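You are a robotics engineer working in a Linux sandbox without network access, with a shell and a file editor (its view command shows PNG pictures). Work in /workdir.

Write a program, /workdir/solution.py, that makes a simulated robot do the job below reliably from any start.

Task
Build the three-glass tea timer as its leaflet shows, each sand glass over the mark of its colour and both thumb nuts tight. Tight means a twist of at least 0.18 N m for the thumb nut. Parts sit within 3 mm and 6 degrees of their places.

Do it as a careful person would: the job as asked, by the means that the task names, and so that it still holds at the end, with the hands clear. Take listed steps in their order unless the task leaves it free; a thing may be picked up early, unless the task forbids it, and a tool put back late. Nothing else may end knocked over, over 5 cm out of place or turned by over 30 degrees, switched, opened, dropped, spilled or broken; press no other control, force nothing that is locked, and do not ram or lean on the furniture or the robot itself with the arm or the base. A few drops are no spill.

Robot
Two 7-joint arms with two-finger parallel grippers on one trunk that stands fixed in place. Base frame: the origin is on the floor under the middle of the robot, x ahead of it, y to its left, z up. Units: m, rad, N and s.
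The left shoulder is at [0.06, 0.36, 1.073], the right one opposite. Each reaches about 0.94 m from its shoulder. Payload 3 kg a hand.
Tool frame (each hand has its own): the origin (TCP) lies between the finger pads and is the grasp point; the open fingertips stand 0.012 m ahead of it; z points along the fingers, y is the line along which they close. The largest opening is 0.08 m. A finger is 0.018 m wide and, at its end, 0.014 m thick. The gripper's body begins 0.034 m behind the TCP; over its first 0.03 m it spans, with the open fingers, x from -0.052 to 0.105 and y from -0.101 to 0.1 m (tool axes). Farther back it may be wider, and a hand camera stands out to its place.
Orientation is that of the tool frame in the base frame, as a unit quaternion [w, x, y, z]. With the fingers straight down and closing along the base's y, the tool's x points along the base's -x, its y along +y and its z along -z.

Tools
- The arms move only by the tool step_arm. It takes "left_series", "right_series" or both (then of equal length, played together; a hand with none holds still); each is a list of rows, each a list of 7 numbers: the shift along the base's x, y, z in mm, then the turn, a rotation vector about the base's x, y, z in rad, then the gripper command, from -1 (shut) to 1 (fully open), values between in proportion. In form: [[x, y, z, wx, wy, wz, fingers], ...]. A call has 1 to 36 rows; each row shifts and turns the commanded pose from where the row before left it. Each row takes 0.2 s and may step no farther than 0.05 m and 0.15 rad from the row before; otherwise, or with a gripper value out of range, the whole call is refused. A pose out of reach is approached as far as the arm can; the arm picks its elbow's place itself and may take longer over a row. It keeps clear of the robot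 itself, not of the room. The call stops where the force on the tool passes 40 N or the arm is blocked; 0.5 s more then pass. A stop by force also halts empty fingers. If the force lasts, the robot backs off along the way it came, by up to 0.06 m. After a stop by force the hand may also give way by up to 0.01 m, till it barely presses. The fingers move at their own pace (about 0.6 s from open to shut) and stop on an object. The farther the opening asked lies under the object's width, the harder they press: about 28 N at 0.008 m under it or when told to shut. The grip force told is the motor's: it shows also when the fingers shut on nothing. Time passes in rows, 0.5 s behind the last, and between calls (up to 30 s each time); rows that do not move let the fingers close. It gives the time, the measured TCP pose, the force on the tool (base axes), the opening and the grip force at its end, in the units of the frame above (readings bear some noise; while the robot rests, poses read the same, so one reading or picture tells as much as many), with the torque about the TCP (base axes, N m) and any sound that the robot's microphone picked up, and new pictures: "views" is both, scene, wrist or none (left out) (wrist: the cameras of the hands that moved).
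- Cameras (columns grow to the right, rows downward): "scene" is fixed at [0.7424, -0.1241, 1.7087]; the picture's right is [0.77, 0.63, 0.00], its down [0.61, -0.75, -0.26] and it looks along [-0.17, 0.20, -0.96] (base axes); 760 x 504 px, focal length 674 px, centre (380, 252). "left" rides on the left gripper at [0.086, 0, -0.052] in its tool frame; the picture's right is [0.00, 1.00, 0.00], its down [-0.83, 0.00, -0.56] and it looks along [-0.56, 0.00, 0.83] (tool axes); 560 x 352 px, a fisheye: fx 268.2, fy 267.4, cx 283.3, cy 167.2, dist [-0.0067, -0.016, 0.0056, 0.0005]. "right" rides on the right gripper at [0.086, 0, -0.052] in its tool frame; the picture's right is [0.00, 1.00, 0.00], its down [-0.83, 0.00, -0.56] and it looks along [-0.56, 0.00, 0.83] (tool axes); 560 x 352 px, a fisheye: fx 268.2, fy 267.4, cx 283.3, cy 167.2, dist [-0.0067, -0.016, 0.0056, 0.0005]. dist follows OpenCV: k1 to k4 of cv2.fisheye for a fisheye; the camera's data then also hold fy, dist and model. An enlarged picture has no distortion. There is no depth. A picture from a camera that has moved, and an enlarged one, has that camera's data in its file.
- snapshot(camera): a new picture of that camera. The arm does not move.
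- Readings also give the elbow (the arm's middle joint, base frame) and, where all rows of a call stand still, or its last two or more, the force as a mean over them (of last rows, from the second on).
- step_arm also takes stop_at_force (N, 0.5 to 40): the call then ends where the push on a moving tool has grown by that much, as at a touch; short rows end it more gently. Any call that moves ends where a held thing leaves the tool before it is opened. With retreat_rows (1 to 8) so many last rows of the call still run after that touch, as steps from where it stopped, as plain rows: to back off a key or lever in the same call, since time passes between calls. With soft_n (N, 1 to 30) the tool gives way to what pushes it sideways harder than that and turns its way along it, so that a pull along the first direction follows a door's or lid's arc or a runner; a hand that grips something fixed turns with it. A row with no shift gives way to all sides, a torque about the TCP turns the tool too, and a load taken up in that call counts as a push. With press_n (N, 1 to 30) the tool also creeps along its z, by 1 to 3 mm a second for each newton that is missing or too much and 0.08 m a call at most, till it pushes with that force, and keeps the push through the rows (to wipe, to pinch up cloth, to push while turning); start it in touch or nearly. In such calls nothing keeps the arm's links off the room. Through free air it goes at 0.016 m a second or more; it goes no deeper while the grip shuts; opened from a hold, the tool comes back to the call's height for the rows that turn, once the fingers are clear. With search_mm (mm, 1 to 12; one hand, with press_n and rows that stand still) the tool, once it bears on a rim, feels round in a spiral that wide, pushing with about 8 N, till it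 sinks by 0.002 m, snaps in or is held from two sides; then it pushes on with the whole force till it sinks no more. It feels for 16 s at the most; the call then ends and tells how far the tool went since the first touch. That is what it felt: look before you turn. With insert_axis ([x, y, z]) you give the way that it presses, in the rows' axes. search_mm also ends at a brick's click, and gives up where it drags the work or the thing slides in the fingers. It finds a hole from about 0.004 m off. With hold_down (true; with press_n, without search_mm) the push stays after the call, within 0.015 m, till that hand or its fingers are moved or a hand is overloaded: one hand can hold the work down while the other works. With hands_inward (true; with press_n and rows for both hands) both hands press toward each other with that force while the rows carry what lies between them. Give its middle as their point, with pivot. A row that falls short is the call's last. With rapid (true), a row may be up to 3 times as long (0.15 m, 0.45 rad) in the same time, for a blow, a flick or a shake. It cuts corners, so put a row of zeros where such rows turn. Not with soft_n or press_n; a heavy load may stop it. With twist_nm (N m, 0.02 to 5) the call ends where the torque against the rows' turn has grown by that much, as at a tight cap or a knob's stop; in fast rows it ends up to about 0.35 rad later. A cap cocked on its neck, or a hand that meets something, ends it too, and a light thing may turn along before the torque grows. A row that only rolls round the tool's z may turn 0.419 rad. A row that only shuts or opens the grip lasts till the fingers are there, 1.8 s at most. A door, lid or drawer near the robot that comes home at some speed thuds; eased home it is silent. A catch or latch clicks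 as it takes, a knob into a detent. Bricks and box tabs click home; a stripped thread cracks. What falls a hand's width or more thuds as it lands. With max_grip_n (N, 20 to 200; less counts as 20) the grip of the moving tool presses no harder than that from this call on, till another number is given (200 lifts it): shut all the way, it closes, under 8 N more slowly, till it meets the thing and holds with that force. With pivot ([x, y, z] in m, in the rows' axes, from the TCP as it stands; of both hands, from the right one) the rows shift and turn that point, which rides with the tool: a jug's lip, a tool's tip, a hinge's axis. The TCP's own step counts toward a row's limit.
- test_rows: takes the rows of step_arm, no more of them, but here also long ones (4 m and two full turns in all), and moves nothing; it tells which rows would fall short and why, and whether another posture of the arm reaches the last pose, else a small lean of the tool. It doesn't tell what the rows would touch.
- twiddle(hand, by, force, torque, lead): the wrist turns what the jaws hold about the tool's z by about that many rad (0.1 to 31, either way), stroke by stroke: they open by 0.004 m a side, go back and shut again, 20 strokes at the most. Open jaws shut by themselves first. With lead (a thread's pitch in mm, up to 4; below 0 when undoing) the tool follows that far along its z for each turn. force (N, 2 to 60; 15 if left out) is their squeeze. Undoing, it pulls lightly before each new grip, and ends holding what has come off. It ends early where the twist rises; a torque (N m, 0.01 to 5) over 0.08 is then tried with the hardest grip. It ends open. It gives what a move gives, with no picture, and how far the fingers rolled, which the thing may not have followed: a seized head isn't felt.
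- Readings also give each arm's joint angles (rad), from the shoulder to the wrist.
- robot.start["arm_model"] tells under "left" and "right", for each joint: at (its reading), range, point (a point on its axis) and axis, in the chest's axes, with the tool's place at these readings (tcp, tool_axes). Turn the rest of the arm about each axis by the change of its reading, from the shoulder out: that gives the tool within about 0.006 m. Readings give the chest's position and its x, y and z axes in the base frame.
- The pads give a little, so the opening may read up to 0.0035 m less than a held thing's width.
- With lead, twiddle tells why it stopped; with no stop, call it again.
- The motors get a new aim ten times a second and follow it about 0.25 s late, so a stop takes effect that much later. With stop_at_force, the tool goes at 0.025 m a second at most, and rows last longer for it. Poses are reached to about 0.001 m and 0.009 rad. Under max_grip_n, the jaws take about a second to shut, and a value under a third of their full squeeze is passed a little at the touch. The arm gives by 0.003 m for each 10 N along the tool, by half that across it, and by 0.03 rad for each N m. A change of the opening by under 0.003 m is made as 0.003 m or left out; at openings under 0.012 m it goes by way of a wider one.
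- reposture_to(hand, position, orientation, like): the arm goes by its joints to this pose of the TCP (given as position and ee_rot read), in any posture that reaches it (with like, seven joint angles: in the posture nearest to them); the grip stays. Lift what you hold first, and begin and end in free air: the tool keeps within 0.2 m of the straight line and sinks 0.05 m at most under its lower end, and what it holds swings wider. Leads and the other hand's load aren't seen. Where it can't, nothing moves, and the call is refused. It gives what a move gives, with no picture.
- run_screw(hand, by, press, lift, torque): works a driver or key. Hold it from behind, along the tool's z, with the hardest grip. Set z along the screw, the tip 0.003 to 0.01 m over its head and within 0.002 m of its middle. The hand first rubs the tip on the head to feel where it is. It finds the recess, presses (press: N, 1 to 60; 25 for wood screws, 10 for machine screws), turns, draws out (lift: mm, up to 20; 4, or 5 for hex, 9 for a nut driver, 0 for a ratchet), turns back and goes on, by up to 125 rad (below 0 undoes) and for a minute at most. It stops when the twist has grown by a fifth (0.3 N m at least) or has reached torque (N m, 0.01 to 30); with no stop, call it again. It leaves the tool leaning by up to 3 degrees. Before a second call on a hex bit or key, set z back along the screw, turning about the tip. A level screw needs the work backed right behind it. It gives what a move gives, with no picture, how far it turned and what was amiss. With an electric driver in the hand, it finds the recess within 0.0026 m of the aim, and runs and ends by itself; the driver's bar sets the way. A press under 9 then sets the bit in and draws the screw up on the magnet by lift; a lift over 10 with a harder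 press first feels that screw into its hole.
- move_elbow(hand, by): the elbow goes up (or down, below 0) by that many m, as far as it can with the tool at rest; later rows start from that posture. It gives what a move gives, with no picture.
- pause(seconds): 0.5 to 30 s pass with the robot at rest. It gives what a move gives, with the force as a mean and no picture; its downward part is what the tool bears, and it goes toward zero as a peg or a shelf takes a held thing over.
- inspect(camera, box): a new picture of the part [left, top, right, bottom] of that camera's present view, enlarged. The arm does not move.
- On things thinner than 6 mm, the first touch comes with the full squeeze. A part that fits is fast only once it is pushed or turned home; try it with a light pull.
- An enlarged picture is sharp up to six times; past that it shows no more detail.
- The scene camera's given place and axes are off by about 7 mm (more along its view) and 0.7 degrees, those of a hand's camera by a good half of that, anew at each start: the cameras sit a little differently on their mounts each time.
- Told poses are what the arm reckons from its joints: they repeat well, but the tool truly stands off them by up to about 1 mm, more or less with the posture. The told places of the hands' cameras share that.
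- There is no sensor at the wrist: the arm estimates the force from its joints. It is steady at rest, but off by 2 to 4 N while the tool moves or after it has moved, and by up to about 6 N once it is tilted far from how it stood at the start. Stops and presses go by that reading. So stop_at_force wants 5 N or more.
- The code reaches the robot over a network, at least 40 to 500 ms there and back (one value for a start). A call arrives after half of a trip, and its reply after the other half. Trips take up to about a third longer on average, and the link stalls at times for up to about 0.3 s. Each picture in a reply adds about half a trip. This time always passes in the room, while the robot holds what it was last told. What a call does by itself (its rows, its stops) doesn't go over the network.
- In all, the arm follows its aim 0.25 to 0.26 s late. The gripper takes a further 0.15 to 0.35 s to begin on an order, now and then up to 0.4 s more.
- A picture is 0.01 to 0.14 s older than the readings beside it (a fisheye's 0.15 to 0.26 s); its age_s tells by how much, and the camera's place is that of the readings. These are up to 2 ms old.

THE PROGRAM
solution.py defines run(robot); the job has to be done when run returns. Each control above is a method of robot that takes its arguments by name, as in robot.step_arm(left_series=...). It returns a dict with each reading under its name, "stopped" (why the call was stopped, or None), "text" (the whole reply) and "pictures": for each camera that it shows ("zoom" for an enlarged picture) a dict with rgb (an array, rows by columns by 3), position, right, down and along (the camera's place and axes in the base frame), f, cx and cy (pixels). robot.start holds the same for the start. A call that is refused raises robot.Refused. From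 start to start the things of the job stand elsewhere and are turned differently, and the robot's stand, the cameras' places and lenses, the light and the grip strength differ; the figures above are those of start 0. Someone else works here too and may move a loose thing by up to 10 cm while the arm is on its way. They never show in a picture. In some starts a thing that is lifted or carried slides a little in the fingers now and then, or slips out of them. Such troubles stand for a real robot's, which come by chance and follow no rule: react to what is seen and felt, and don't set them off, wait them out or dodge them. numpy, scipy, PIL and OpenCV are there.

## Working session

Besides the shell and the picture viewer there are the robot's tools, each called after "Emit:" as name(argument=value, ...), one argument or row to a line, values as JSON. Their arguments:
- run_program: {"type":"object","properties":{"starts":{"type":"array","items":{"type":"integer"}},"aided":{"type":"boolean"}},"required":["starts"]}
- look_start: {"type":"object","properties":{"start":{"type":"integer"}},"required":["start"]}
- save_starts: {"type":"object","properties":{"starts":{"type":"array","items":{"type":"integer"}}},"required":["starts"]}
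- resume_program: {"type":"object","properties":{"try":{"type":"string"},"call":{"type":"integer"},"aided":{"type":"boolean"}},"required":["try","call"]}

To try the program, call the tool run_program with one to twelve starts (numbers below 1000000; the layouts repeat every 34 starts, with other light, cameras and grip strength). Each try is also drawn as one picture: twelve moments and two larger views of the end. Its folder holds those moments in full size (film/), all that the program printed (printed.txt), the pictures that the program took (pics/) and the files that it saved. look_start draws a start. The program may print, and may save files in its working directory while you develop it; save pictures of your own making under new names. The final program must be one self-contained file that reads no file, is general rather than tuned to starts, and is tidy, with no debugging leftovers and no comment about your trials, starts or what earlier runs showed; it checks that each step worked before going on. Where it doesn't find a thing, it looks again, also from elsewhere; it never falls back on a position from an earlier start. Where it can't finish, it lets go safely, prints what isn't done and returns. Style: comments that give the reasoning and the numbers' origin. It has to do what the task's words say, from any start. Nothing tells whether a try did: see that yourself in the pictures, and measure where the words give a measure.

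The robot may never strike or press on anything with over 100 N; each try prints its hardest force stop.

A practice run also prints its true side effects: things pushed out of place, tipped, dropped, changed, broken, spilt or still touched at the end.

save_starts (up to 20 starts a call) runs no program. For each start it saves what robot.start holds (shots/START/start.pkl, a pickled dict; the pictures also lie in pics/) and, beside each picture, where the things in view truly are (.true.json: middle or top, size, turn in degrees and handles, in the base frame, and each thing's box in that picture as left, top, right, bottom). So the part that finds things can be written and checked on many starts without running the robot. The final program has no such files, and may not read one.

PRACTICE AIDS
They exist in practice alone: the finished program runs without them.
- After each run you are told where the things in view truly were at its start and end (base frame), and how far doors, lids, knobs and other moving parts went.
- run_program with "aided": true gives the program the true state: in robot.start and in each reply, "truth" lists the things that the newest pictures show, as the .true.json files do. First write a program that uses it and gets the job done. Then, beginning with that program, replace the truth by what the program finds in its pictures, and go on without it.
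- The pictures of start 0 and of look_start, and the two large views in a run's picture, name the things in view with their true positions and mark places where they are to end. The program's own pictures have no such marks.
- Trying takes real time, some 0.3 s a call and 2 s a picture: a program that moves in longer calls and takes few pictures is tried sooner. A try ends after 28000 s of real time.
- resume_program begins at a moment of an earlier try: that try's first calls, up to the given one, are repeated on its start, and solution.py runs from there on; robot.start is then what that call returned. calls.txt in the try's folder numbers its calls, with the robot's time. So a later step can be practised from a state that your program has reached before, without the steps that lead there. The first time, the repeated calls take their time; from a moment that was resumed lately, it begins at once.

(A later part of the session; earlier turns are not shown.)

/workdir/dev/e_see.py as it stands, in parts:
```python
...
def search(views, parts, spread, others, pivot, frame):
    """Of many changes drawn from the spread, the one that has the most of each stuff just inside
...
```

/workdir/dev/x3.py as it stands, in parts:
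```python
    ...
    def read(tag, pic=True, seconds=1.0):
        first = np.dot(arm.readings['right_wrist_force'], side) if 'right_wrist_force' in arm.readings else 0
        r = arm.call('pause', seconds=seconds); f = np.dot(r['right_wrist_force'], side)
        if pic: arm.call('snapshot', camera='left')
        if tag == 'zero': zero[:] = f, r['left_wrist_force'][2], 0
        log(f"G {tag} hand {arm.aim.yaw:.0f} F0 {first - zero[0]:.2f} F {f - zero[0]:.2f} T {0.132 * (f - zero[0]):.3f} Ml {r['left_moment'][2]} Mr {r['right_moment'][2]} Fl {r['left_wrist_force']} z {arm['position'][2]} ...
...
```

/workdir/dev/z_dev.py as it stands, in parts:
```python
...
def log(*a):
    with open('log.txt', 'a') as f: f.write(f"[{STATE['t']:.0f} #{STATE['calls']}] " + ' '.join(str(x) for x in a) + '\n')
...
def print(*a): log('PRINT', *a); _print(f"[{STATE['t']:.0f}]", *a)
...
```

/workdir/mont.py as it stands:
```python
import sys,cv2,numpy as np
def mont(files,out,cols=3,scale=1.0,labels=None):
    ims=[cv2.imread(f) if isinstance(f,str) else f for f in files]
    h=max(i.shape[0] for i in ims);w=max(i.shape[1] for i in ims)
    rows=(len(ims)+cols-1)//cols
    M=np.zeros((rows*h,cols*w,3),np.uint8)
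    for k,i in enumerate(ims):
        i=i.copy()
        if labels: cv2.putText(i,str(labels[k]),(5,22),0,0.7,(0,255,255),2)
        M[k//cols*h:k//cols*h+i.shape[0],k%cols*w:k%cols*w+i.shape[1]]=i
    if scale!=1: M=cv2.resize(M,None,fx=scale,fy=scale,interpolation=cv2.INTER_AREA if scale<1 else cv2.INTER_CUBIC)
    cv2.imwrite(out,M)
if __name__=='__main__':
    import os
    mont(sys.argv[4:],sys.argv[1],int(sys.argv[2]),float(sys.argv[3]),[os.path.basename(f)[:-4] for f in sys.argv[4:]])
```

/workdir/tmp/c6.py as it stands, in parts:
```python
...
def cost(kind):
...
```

```bash
cd /workdir; cat > tmp/g1.py <<'EOF'
import re,sys,glob
import numpy as np
wrap=lambda a:(a+180)%360-180
for f in sys.argv[1:]:
    L=open(f+'/log.txt').read().splitlines()
    print('==',f,[l.split('take_stock')[1][:16] for l in L if '] take_stock' in l][:1])
    out=[];tot=None
    for l in L:
        if '> run_down' in l:
            if out: print('   ',' '.join(out))
            out=[];tot=None
            m=re.search(r"'(\w+) cost.*stroke (\d+) stop \[.*\] (-?\d+) (-?\d+)",l); print('  ',m.groups())
        m=re.search(r'rel (-?[\d.]+) nz ([\d.]+) byaw (-?[\d.]+)',l)
        if m and ('regrip' in l or 'turn_nut' in l):
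            r=float(m.group(1))
            if tot is None: tot=0; last=r
            d=-wrap(r-last); tot+=d; last=r
            if 'regrip' in l: out.append('|')
            else:
                a=re.search(r'turn_nut (\d+) T (-?[\d.]+)',l); g=re.search(r' g ([\d.]+)',l).group(1)
                slip=float(a.group(1))-d
                out.append(f"{float(a.group(2))*100:.0f}"+(f"({d:.0f}/{a.group(1)})" if slip>5 else ''))
        if 'press' in l and ' z ' in l: out.append('P'+l.split('press ')[1].split()[0])
        if '] tighten' in l: out.append(f'tot {tot} g {g} nz {nz}')
        if m: nz=m.group(2)
    print('   ',' '.join(out))
EOF
python3 tmp/g1.py runs/022_start*
```

```text
== runs/022_start0 [' ([22.1, 19.1], ']
   ('left', '225', '119', '45')
    | -1 -2 -1 -2 | 1 1 2 0 | -2 0 -1 -3 | -1 -1 -1 -1 | 1 0 2 0 | 1 0 0 -2 | 1 0 1 1 | 0 0 0 0 | 0 1 23(49/56) | P0 25(19/25) tot 1976.0 g 28.2 nz 0.8560
   ('right', '270', '-94', '45')
    | 1 -1 -1 -3 -6 | 2 2 -3 -1 -2 | 0 2 2 5 5 | -2 -3 2 1 -1 | 1 -4 -1 1 5 | 1 3 -9 -8 -4 | 0 0 -3 0 5 | 14 | P0 10(9/25) 24(19/25) 26(15/25) tot 1985.0 g 27.9 nz 0.8560
== runs/022_start15 [' ([16.0, 14.1], ']
   ('left', '255', '149', '-60')
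    | -0 0 -1 1 3 | -1 1 3 3 5 | -1 -3 -0 -5 -4 | -0 -0 -0 0 0 | 1 0 -1 -1 -3 | -1 3 1 1 -8 | -5 -4 -5 -15 -14 | 1 1 5(40/51) 28(32/51) | P0 24(7/25) tot 1953.0 g 20.4 nz 0.8560
   ('left', '210', '-35', '-60')
    | 1 -1 -0 1 | -1 2 4 0 | 0 -4 -4 -5 | 10 | P0 5 2 5 5 | P12 -6 -6 -8 -16 | P15 1 1 0 1 | P15 2 4 4 4 tot 1075.0 g 20.8 nz 0.8580
== runs/022_start18 [' ([20.3, 20.9], ']
   ('left', '270', '159', '-60')
    | 0 8 | P0 -0 -0 -2 -6 | P12 -3 -3 -5 -3 | P15 11 13 14 14 | P15 1 2 -0 5 tot 503.0 g 26.1 nz 0.8600
   ('right', '270', '-113', '45')
    | 0 2 -2 0 1 | 0 0 0 3 3 | -2 -3 -2 -2 -3 | 0 0 -0 -4 -4 | -1 0 -1 -1 -1 | 1 2 1 4 5 | 5 6 7 6 6 | 13 | P0 19(15/25) 23(19/25) 31(13/25) tot 1986.0 g 25.7 nz 0.8560
== runs/022_start22 [' ([30.9, 30.9], ']
   ('left', '270', '90', '45')
    | 0 0 0 6 0 | 4 4 5 5 5 | 1 1 1 -4 -1 | 4 0 4 8 -1 | 1 -1 -1 4 -6 | 1 0 -1 -0 -6 | 2 -0 -1 -3 -8 | -3 17 | P0 31 35(17/25) tot 2000.0 g 39.4 nz 0.8560
   ('right', '270', '-91', '45')
    | -5 -6 -8 -8 -10 | 1 1 -5 -4 -4 | 3 4 1 2 2 | -4 -3 4 4 5 | -3 -3 3 1 3 | -2 -2 -5 -4 -4 | -1 -6 -8 -6 -6 | 0 1 6 23(43/54) | P0 25(-0/25) tot 2091.0 g 40.0 nz 0.8560
== runs/022_start25 [' ([23.9, 24.2], ']
   ('right', '270', '-91', '45')
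    | -0 -6 -3 -1 4 | 6 8 6 6 6 | -2 -4 -1 3 6 | 1 -1 -0 1 -0 | 3 5 9 | P0 0 1 -4 -3 | P12 1 2 1 2 | P15 -5 -5 6 6 | P15 0 -1 -0 -9 tot 1640.0 g 30.9 nz 0.8570
   ('left', '195', '118', '45')
    | 0 1 1 0 | 1 1 -0 4 | 0 0 -2 -2 | 1 1 7 3 | -1 -1 0 -2 | 1 0 10 | P0 -3 -3 -4 -2 | P12 -0 -0 -1 1 | P15 -1 -1 1 1 | P15 -0 -1 -1 -1 tot 1517.0 g 31.4 nz 0.8570
== runs/022_start27 [' ([25.3, 28.0], ']
   ('left', '195', '108', '45')
    | 0 0 0 0 | 0 0 0 0 | 1 1 1 1 | 0 0 -3 -2 | -1 1 -0 -0 | -2 -3 -1 -8 | -1 2 0 -1 | 0 1 0 0 | 0 0 6 5 | 0 2 7 20 | P0 21(10/25) 26 30 tot 1997.0 g 36.3 nz 0.8560
   ('right', '270', '-135', '45')
    | -3 -3 -4 -2 1 | -7 -3 -3 -36 -35 | -2 -4 -6 -4 -6 | 0 -10 -4 -4 -5 | 1 -0 -6 -5 -2 | -6 -11 -13 -23 -22 | 1 4 1 -0 8 | P0 3 23 31(18/25) tot 1956.0 g 36.0 nz 0.8560
== runs/022_start3 [' ([17.9, 14.4], ']
   ('left', '165', '184', '-60')
    | -0 -2 -0 | 1 1 1 | -0 1 0 | 2 2 2 | 1 4 4 | 4 -1 3 | 3 3 -6 | 2 7 1 | 1 3 0 | 2 -0 -3 | 4 4 -1 | 3 14 | P0 5 19 22(16/25) 5(5/25) | P12 23(-0/25) 31(6/25) tot 1999.0 g 23.9 nz 0.8560
   ('left', '150', '-26', '-60')
    | 0 0 0 | -0 0 0 | -2 -1 -1 | -3 -1 -1 | 1 -0 1 | 0 1 0 | -1 0 1 | 0 -1 -0 | 0 0 1 | -1 0 3 | 0 1 -0 | 0 0 -0 | -1 0 15(43/50) | P0 13(19/25) 23(17/25) 23(15/25) tot 1996.0 g 23.7 nz 0.8560
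== runs/022_start31 [' ([26.5, 26.0], ']
   ('left', '210', '-42', '-60')
    | 0 -1 -1 -1 | -2 1 -3 1 | 3 -1 6 6 | 1 11 | P0 3 3 4 5 | P12 -0 2 1 -0 | P15 0 0 -1 -1 | P15 -2 -1 1 2 tot 1136.0 g 34.1 nz 0.8580
   ('right', '105', '-72', '30')
    | 0 -4 | -1 0 | -1 -2 | -3 1 | -2 5 | -0 6 | 4 2 | 0 1 | 1 3 | 1 1 | -2 -2 | -2 1 | 4 6 | -1 -0 | 1 1 | 4 2 | 5 0 | 2 2 | 16 | P0 14 21 10(8/25) 27(9/25) | P12 24(5/25) tot 2010.0 g 34.1 nz 0.8560
== runs/022_start4 [' ([14.6, 15.8], ']
   ('left', '255', '117', '45')
    | -1 -1 -2 -4 -4 | 0 -1 3 3 3 | 2 2 -1 2 0 | -2 -3 -3 -2 -2 | 5 6 8 -0 5 | -2 -1 -1 -1 -5 | 0 1 1 -1 7 | -1 -1 12 | P0 11 17(17/25) 33(1/25) 11(1/25) | P12 28(3/25) tot 1972.0 g 20.1 nz 0.8560
   ('right', '105', '-66', '30')
    | 2 2 | 0 0 | -3 -4 | -2 -1 | 1 1 | -1 0 | 0 0 | -3 -3 | -1 0 | -0 0 | -1 1 | -1 1 | -1 -1 | 0 -6 | -1 -1 | 4 1 | 0 -1 | 9 | P0 1 1 0 7 | P12 -6(8/25) 9(18/25) 12 7(14/25) | P15 17(6/25) 18(3/25) 21(2/25) 20(2/25) | P15 22(1/25) 25(3/25) tot 2007.0 g 19.9 nz 0.8560
== runs/022_start6 [' ([27.7, 31.3], ']
   ('left', '225', '-18', '45')
    | 0 1 -0 -2 | -3 -1 0 1 | -4 -7 -5 -7 | -1 -2 -1 -5 | 4 4 4 5 | 1 6 4 4 | 6 5 -0 6 | 0 -6 -6 -3 | 2 5 13 | P0 10 16(15/25) 23 25(18/25) tot 2042.0 g 39.4 nz 0.8560
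   ('right', '270', '-139', '45')
    | -4 -3 -4 -4 -2 | -16 -13 -13 -17 -20 | -1 -2 -2 18 | P0 2 -0 0 -0 | P12 -2 -0 -0 1 | P15 9 10 11 11 | P15 -9 -8 -8 -8 tot 1156.0 g 39.9 nz 0.8580
== runs/022_start70 [' ([14.0, 16.6], ']
   ('right', '255', '-82', '45')
    | 0 20 | P0 0 1 1 3 | P12 -17 -17 -21 -19 | P15 2 0 13 13 | P15 2 1 0 9 tot 503.0 g 23.7 nz 0.8600
   ('left', '270', '-51', '-60')
    | 3 4 6 7 2 | 2 2 1 -8 -5 | -2 5 5 2 4 | 8 14 | P0 3 4 4 2 | P12 1 -0 -2 -2 | P15 4 4 5 7 | P15 -10 -16 -12 -13 tot 1315.0 g 24.1 nz 0.8580
== runs/022_start9 [' ([18.1, 18.5], ']
   ('left', '270', '167', '-60')
    | 0 -1 0 0 -2 | 1 -7 -5 -3 -4 | 1 0 0 -0 -1 | -1 1 1 -1 -0 | -2 2 1 2 2 | 5 4 5 3 -0 | -0 4 4 6 0 | 11 | P0 14(15/25) 16(7/25) 15(5/25) 11 | P12 25(3/25) 23(6/25) tot 1996.0 g 23.3 nz 0.8560
   ('right', '270', '-135', '45')
    | 2 4 3 1 3 | -3 -4 -2 -2 -2 | -1 2 2 3 1 | 2 10 | P0 1 -1 0 0 | P12 -3 -2 4 4 | P15 -3 -2 -2 -5 | P15 1 -1 0 -1 tot 1310.0 g 23.2 nz 0.8580
```

```bash
cd /workdir; cat > tmp/g2.py <<'EOF'
import re,sys,glob
import numpy as np
wrap=lambda a:(a+180)%360-180
for f in sys.argv[1:]:
    L=open(f+'/log.txt').read().splitlines()
    print('==',f)
    starts={}; seat=None
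    for l in L:
        if '> pick' in l and 'nut' in l:
            m=re.search(r"Seat\(kind='nut', x=(-?[\d.]+)",l); seat=m and m.group(1)
        if '] start_nut (True' in l:
            m=re.search(r"\], (\d+), 'rel (-?[\d.]+) nz ([\d.]+)",l); starts[seat]=(int(m.group(1)),float(m.group(2)))
        if '> run_down' in l:
            seat=re.search(r"', (-?0.064)",l).group(1); tot,last=starts[seat]; out=[]; h=re.search(r'float64\(([\d.]+)',l).group(1); s0=tot
        m=re.search(r'rel (-?[\d.]+) nz ([\d.]+) byaw (-?[\d.]+)',l)
        if m and ('regrip' in l or 'turn_nut' in l):
            r=float(m.group(1)); d=-wrap(r-last); tot+=d; last=r
            if tot>2150:
                if 'regrip' in l: out.append('|')
                else:
                    a=re.search(r'turn_nut (\d+) T (-?[\d.]+)',l); g=re.search(r' g ([\d.]+)',l).group(1)
                    out.append(f"{tot-2187:.0f}:{float(a.group(2))*100:.0f}"+('s' if float(a.group(1))-d>4 else ''))
        if 'press' in l and ' z ' in l and tot>2150: out.append('P'+l.split('press ')[1].split()[0])
        if '] tighten' in l and out: print('  ',s0,h,'g',g,' '.join(out))
EOF
python3 tmp/g2.py runs/022_start*; grep -h -B3 -A3 " stop .*force\|  stop " runs/022_start70/log.txt | cut -c1-200 | head -60
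```

```text
== runs/022_start0
   270 0.0053 g 28.2 -9:1 40:23s | P0 59:25s
   270 0.0056 g 27.9 -27:5 | 25:14 | P0 34:10s 53:24s 68:26s
== runs/022_start15
   270 0.0054 g 20.4 -4:5s 28:28s | P0 36:24s
== runs/022_start18
   270 0.0056 g 25.7 -32:6 | 22:13 | P0 37:19s 56:23s 69:31s
== runs/022_start22
   270 0.0047 g 39.4 -30:-8 -6:-3 46:17 | P0 67:31 84:35s
   270 0.006 g 40.0 -28:-6 | 26:0 79:1 131:6 174:23s | P0 174:25s
== runs/022_start25
== runs/022_start27
   270 0.0057 g 36.3 -18:7 30:20 | P0 41:21s 61:26s 81:30s
   270 0.0055 g 36.0 -28:8 | P0 -3:3 20:23 38:31s
== runs/022_start3
   270 0.005 g 23.9 8:14 | P0 33:5 55:19 71:22s 76:5s | P12 76:23s 82:31s
   270 0.0056 g 23.7 -16:0 27:15s | P0 47:13s 64:23s 79:23s
== runs/022_start31
   270 0.0058 g 34.1 -25:2 | 25:16 | P0 49:14 73:21 81:10s 90:27s | P12 94:24s
== runs/022_start4
   255 0.0053 g 20.1 -4:12 | P0 18:11 35:17s 36:33s 37:11s | P12 40:28s
   270 0.0058 g 19.9 -16:0 9:7 | P12 17:-6s 35:9s 59:12 73:7s | P15 79:17s 82:18s 84:21s 86:20s | P15 87:22s 90:25s
== runs/022_start6
   225 0.0053 g 39.4 2:13 | P0 27:10 42:16s 62:23s 80:25s
== runs/022_start70
== runs/022_start9
   270 0.0054 g 23.3 -30:0 | 24:11 | P0 38:14s 45:16s 50:15s 70:11s | P12 73:25s 79:23s
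[149 #75] lower 0.0110 missing 0.0000 at [0.5755, -0.0081, 0.9391] F [1.8, 1.2, 0.0] 
[153 #79] settle miss [-0.2 -0.3  0.3] [-0.3  0.1  0.2] 
[155 #80] lower 0.0090 missing 0.0000 at [0.5759, -0.0083, 0.9306] F [2.2, -0.3, 0.7] 
[160 #81]    stop left [0.5758, -0.0085, 0.8288] [1.0, 0.8, -0.2] stopped in row 21 (left hand): the force on the tool changed by as muc
[162 #83]    stop left [0.5755, -0.0081, 0.8288] [-0.7, 0.8, 0.5] stopped in row 2 (left hand): the force on the tool changed by as much
[162 #83] lower 0.1050 missing 0.0032 at [0.5755, -0.0081, 0.8288] F [-0.7, 0.8, 0.5] 
[167 #87]    fit4 see_timer base 0.84 d [ 0.1 -0.1 -0. ] r [ 0.   0.  -0.3] err [ 0.3  0.3 -2. ] 0.1
[167 #87]    fit5 see_seated pillar 0.94 d [-0.2  0.2  0.9] r [ 0.2 -0.   0. ] err [ 0.7  0.5 -1.1]
--
[193 #103] lower 0.0110 missing 0.0000 at [0.6661, -0.0955, 0.9384] F [0.6, -0.2, -1.4] 
[197 #107] settle miss [ 0.9  0.1 -0.1] [-0.   0.1 -0.1] 
[199 #108] lower 0.0090 missing 0.0000 at [0.6656, -0.0964, 0.93] F [1.6, -0.7, 0.0] 
[204 #109]    stop left [0.6662, -0.097, 0.8284] [2.5, 0.1, 1.7] stopped in row 21 (left hand): the force on the tool changed by as muc
[207 #111]    stop left [0.666, -0.0964, 0.8286] [0.9, 1.0, 1.5] stopped in row 2 (left hand): the force on the tool changed by as much
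[207 #111] lower 0.1050 missing 0.0036 at [0.666, -0.0964, 0.8286] F [0.9, 1.0, 1.5] 
[212 #115]    fit9 see_timer base 0.87 d [-0.3 -0.9  0.2] r [ 0.   0.  -0.4] err [ 0.2  1.5 -1.6] -0.3
[212 #115]    fit10 see_seated pillar 0.96 d [ 0.4 -0.2 -0.1] r [ 0.1 -0.2 -0. ] err [ 0.5  0.7 -1.7]
--
[247 #134] lower 0.1190 missing 0.0000 at [0.5976, -0.0279, 0.8374] F [0.7, 1.4, 0.7] 
[251 #138] settle miss [ 0.1  0.8 -0.3] [-0.1  0.1  0.1] 
[253 #139] lower 0.0090 missing 0.0000 at [0.5977, -0.0286, 0.8302] F [2.6, -1.6, 0.5] 
[254 #140]    stop left [0.5978, -0.0285, 0.8291] [1.8, 0.4, 0.8] stopped in row 1 (left hand): the force on the tool changed by as much
[256 #142] lower 0.0040 missing 0.0000 at [0.5981, -0.0287, 0.8291] F [-0.1, 0.8, 5.6] 
[261 #146]    fit15 see_timer base 0.84 d [ 0.5 -0.5  0.1] r [ 0.   0.  -0.1] err [-0.4  0.9 -1.5] -0.1
[261 #146]    fit16 see_seated green glass 0.65 d [0.3 0.1 1.5] r [-0.2 -0.3 -0. ] err [0.  0.9 0.4]
--
[294 #162] lower 0.1190 missing 0.0000 at [0.622, -0.0506, 0.8381] F [-0.3, 0.4, 0.8] 
[298 #166] settle miss [ 0.  -0.4  0.4] [0.3 0.1 0.1] 
[300 #167] lower 0.0090 missing 0.0000 at [0.6202, -0.0515, 0.8298] F [0.5, 0.8, -0.6] 
[301 #168]    stop left [0.6203, -0.0516, 0.8294] [1.0, 0.9, 0.2] stopped in row 1 (left hand): the force on the tool changed by as much
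[304 #170]    stop left [0.6204, -0.0516, 0.8293] [0.9, -0.5, 1.9] stopped in row 2 (left hand): the force on the tool changed by as much
[304 #170] lower 0.0040 missing 0.0035 at [0.6204, -0.0516, 0.8293] F [0.9, -0.5, 1.9] 
[308 #174]    fit20 see_timer base 0.81 d [ 0.5 -1.  -0.2] r [ 0.  0. -0.] err [ 0.3  0.9 -1.8] -0.3
[308 #174]    fit21 see_seated yellow glass 0.77 d [ 0.4 -0.2  1. ] r [-0.4 -0.4  0.1] err [ 0.3  0.1 -0.3]
--
[340 #190] lower 0.1190 missing 0.0000 at [0.6429, -0.0752, 0.8373] F [1.3, 1.0, 1.0] 
[344 #194] settle miss [-0.8  0.6  0.1] [-0.1 -0.1 -0.2] 
[346 #195] lower 0.0090 missing 0.0000 at [0.6438, -0.0747, 0.8302] F [0.4, -0.3, 1.3] 
[347 #196]    stop left [0.6438, -0.0747, 0.8288] [1.2, 0.8, 1.6] stopped in row 1 (left hand): the force on the tool changed by as much
[349 #198] lower 0.0040 missing 0.0000 at [0.6441, -0.0748, 0.8291] F [0.6, 0.5, 4.6] 
[353 #202]    fit25 see_timer base 0.73 d [ 0.5 -0.5  1.3] r [0.  0.  0.1] err [ 0.5  1.4 -0.5] -0.1
[353 #202]    fit26 see_seated red glass 0.74 d [0.4 0.  0.7] r [ 0.1 -0.2  0. ] err [0.3 0.7 0.7]
--
[429 #242]    fit34 see_timer base 0.72 d [-0.4  0.6  0.6] r [ 0.   0.  -0.1] err [ 0.1  2.  -0.6] -0.2
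[432 #244] lower 0.0110 missing 0.0000 at [0.5754, -0.0063, 0.873] F [0.3, 2.6, 0.4] 
[436 #248] settle miss [ 0.7 -0.5  0. ] [ 0.  -0.1  0.1] 
[438 #249]    stop left [0.575, -0.0055, 0.8668] [0.9, 1.3, 2.3] stopped in row 5 (left hand): the force on the tool changed by as much
[441 #251]    stop left [0.575, -0.0056, 0.8668] [-0.2, 1.6, 1.8] stopped in row 4 (left hand): the force on the tool changed by as much
[441 #251] lower 0.0110 missing 0.0045 at [0.575, -0.0056, 0.8668] F [-0.2, 1.6, 1.8] 
[453 #256]    fit35 start_nut base 0.87 d [-5.3 -7.1  2.3] r [-0.3  1.6 -6.7] err [-2.2  1.6 -1.3] 0.1 tilt 2
[460 #261]    fit36 see_timer base 0.27 d [-2.8  1.3  0.3] r [ 0.  0. -2.] err [ 0.3  7.3 -0.3] 4.8
--
[478 #270] settle miss [0.1 0.7 0.1] [-0.2 -0.1 -0.2] 
[482 #272] pick (0.0264, 23.8) 
[482 #272] > put_down left nut [0.5837 0.058  0.7364] lean 0 -> (array([0.512 , 0.144 , 0.7364]), 0) tilt 20>20 yaw -90>45 cost 2.5
[492 #274]    stop left [0.5128, 0.1434, 0.7444] [0.5, 1.2, 0.7] stopped in row 7 (left hand): the force on the tool changed by as much
[494 #276]    stop left [0.5121, 0.1433, 0.7444] [0.9, 1.3, 1.7] stopped in row 2 (left hand): the force on the tool passed its limit a
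[494 #276] lower 0.0340 missing 0.0042 at [0.5121, 0.1433, 0.7444] F [0.9, 1.3, 1.7] 
[497 #278] > pick left nut [0.512  0.144  0.7364] lean 0 -> Seat(kind='nut', x=0.064, colour='') tilt 0>0 yaw -30>52 cost 0.2
[502 #281]    fit40 pick nut 0.83 d [-2.2 -3.9  0.1] r [0. 0. 0.] err [ 0.8  0.1 -1.4]
```

```bash
cd /workdir; echo 22; grep -B14 "PRINT Looking" runs/022_start22/log.txt | cut -c1-220; echo 4;  grep -B8 -A3 "PRINT Looking" runs/022_start4/log.txt | cut -c1-220; echo 15;  grep -B8 "PRINT Looking" runs/022_start15/log.txt | cut -c1-220; echo 0; grep -m1 -B8 "PRINT Looking" runs/022_start0/log.txt | cut -c1-220; grep -h "\] calibrate" runs/022*/log.txt | awk '{print $5}' | sort | tr '\n' ' '
```

```text
22
[612 #296] settle miss [0.3 1.1 0.1] [-0.5  0.1 -0.1] 
[614 #297]    stop left [0.7588, 0.0046, 0.8703] [-0.7, -1.6, 0.1] stopped in row 6 (left hand): the force on the tool changed by as much
[618 #299]    stop left [0.758, 0.0049, 0.8703] [0.5, -0.9, -0.6] stopped in row 5 (left hand): the force on the tool changed by as much
[618 #299] lower 0.0110 missing 0.0063 at [0.758, 0.0049, 0.8703] F [0.5, -0.9, -0.6] 
[630 #304]    fit43 start_nut base 0.77 d [7.5 2.5 3.5] r [ 0.8 -2.5 -0.4] err [ 0.6 -0.1  0.4] -0.1 tilt 3
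[639 #309]    fit44 see_timer base 0.74 d [ 2.3 -2.9 -0.3] r [ 0.   0.  -1.1] err [ 1.1 -0.7  0.7] 0.1
[639 #309]    fit45 see_seated nut 0.91 d [-0.1 -0.   2.6] r [ 0.1 -0.  -0. ] err [ 1.2 -0.6  1.3]
[639 #309] nut_height 0.0056 rel -48.0 nz 0.8610 byaw 119.0 
[639 #309] start_nut (True, [0.7584, 0.0054, 0.9204], 270, 'rel -48.0 nz 0.8610 byaw 119.0') 
[639 #309] > tighten [Seat(kind='nut', x=-0.064, colour=''), Seat(kind='nut', x=0.064, colour='')]
[650 #311]    reposture left [0.56, 0.2202, 1.1501] [0.227, -0.131, 0.044, 2.014, 0.005, 1.258, 0.271] [0.0992, 0.347, 1.3969]
[665 #315]    stop right [0.7353, -0.019, 0.8601] [-0.2, -0.3, 1.5] stopped in row 11 (right hand): the force on the tool changed by as mu
[668 #317]    stop right [0.735, -0.0192, 0.8602] [-0.8, -0.2, 1.7] stopped in row 2 (right hand): the force on the tool changed by as muc
[668 #317] lower 0.0500 missing 0.0072 at [0.735, -0.0192, 0.8602] F [-0.8, -0.2, 1.7] 
[668 #317] PRINT Looking again: the fingers met something on their way down beside the bar.
4
[510 #283] lower 0.0110 missing 0.0048 at [0.6177, 0.0802, 0.8698] F [-1.0, -0.6, 0.4] 
[521 #288]    fit39 start_nut base 0.77 d [-5.2 -1.9  3.3] r [-0.8  2.   0.2] err [-1.6 -0.2  0.4] 0.7 tilt 2
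[528 #293]    fit40 see_timer base 0.76 d [-1.8  0.2 -0.9] r [ 0.   0.  -0.2] err [-2.3 -0.8 -0.7] 0.3
[528 #293]    fit41 see_seated nut 0.84 d [0.4 0.5 2.9] r [0.  0.1 0. ] err [-2.2  0.1  0.2]
[528 #293] nut_height 0.0059 rel -29.0 nz 0.8610 byaw 146.0 
[528 #293] start_nut (True, [0.6195, 0.081, 0.9198], 255, 'rel -29.0 nz 0.8610 byaw 146.0') 
[528 #293] > pick left nut [ 0.6332 -0.0945  0.738 ] lean 0 -> Seat(kind='nut', x=0.064, colour='') tilt 0>0 yaw 15>62 cost 0.3
[538 #296]    fit42 pick nut 0.00 d [ 0.1 -0.   0. ] r [0. 0. 0.] err [-66.7  12.5   0. ]
[538 #296] PRINT Looking again: the nut is not where it was.
[538 #296] > take_stock 
[546 #299]    reposture left [0.5597, 0.2195, 1.1504] [0.18, -0.133, 0.089, 2.016, 0.014, 1.258, 0.267] [0.098, 0.3459, 1.397]
[561 #310]    reposture left [0.5599, 0.22, 1.1505] [0.136, -0.133, 0.127, 2.014, 0.021, 1.258, 0.253] [0.0981, 0.3439, 1.397]
15
[257 #115] lower 0.0110 missing 0.0000 at [0.5997, 0.0741, 0.9407] F [0.7, -1.3, 0.0] 
[262 #119] settle miss [ 0.4  0.5 -0.5] [0.1 0.1 0. ] 
[264 #120] lower 0.0090 missing 0.0000 at [0.5991, 0.0724, 0.9334] F [1.1, -0.7, 0.6] 
[269 #121] lower 0.1050 missing 0.0000 at [0.5989, 0.0728, 0.829] F [0.2, 0.0, 1.9] 
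[274 #125]    fit10 see_timer base 0.81 d [-0.2  0.3  0.1] r [0.  0.  0.2] err [-0.8  0.7  0.1] 0.3
[274 #125]    fit11 see_seated pillar 0.89 d [ 0.3 -0.5 -0.2] r [-0.1  0.1 -0. ] err [-0.4  0.6 -0.1]
[280 #128]    fit12 see_timer base 0.81 d [-0.8 -0.1  0.5] r [ 0.   0.  -0.1] err [-1.6  0.6  0.6] 0.2
[288 #131]    fit13 see_timer base 0.63 d [ 0.9  1.9 -1.2] r [0.  0.  0.1] err [-0.7  2.5 -0.6] 0.4
[288 #131] PRINT Looking again: the colour marks could not be read.
0
[0 #0] > take_stock 
[2 #2]    reposture right [0.5601, -0.22, 1.1505] [0.311, -0.134, -0.033, 2.019, -0.01, 1.251, 0.283] [0.0981, -0.3509, 1.3968]
[19 #14]    reposture left [0.5596, 0.2206, 1.1498] [0.328, -0.133, -0.054, 2.018, -0.007, 1.257, 0.278] [0.099, 0.351, 1.3971]
[34 #25] find base z 0.750 lean 0 0.34 [0.4395 0.0791 0.7322] -8 
[56 #40] calibrate right 0.38 [-0.0063  0.0013 -0.0048 -0.0002  0.0006 -0.0026] [0.4427 0.0859 0.7372] err [-180.3   67.9    7.2] 79.4
[56 #40] PRINT Looking again: the right camera could not be calibrated.
0.38 0.76 0.79 0.80 0.83 0.83 0.85 0.85 0.85 0.85 0.86 0.87 0.87 0.87 0.87 0.88 0.88 0.88 0.88 0.89 0.90 0.90 0.91 0.91 0.91 
```

```bash
cd /workdir; grep -n "read_marks\|fit1[2-6] " runs/022_start15/log.txt | cut -c1-150; python3 mont.py tmp/m.png 3 0.8 runs/022_start15/fit012.jpg runs/022_start15/fit013.jpg runs/022_start15/fit014.jpg
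```

```text
59:[280 #128]    fit12 see_timer base 0.81 d [-0.8 -0.1  0.5] r [ 0.   0.  -0.1] err [-1.6  0.6  0.6] 0.2
60:[288 #131]    fit13 see_timer base 0.63 d [ 0.9  1.9 -1.2] r [0.  0.  0.1] err [-0.7  2.5 -0.6] 0.4
75:[349 #159]    fit14 see_timer base 0.85 d [ 0.3 -2.2 -0.2] r [ 0.   0.  -1.2] err [ 1.9 -1.  -0.8] -1.1
76:[349 #159] read_marks ('green', 'yellow', 'red') 
78:[356 #162]    fit15 pick green glass 0.73 d [-0.2 -0.6  0.2] r [0. 0. 0.] err [ 0.9 -0.5 -0.3]
83:[377 #173]    fit16 see_load green glass 0.88 d [-0.3  0.1 -0.9] r [ 0.1 -0.1  0. ] err [ 1.  -0.6 -0.7]
```

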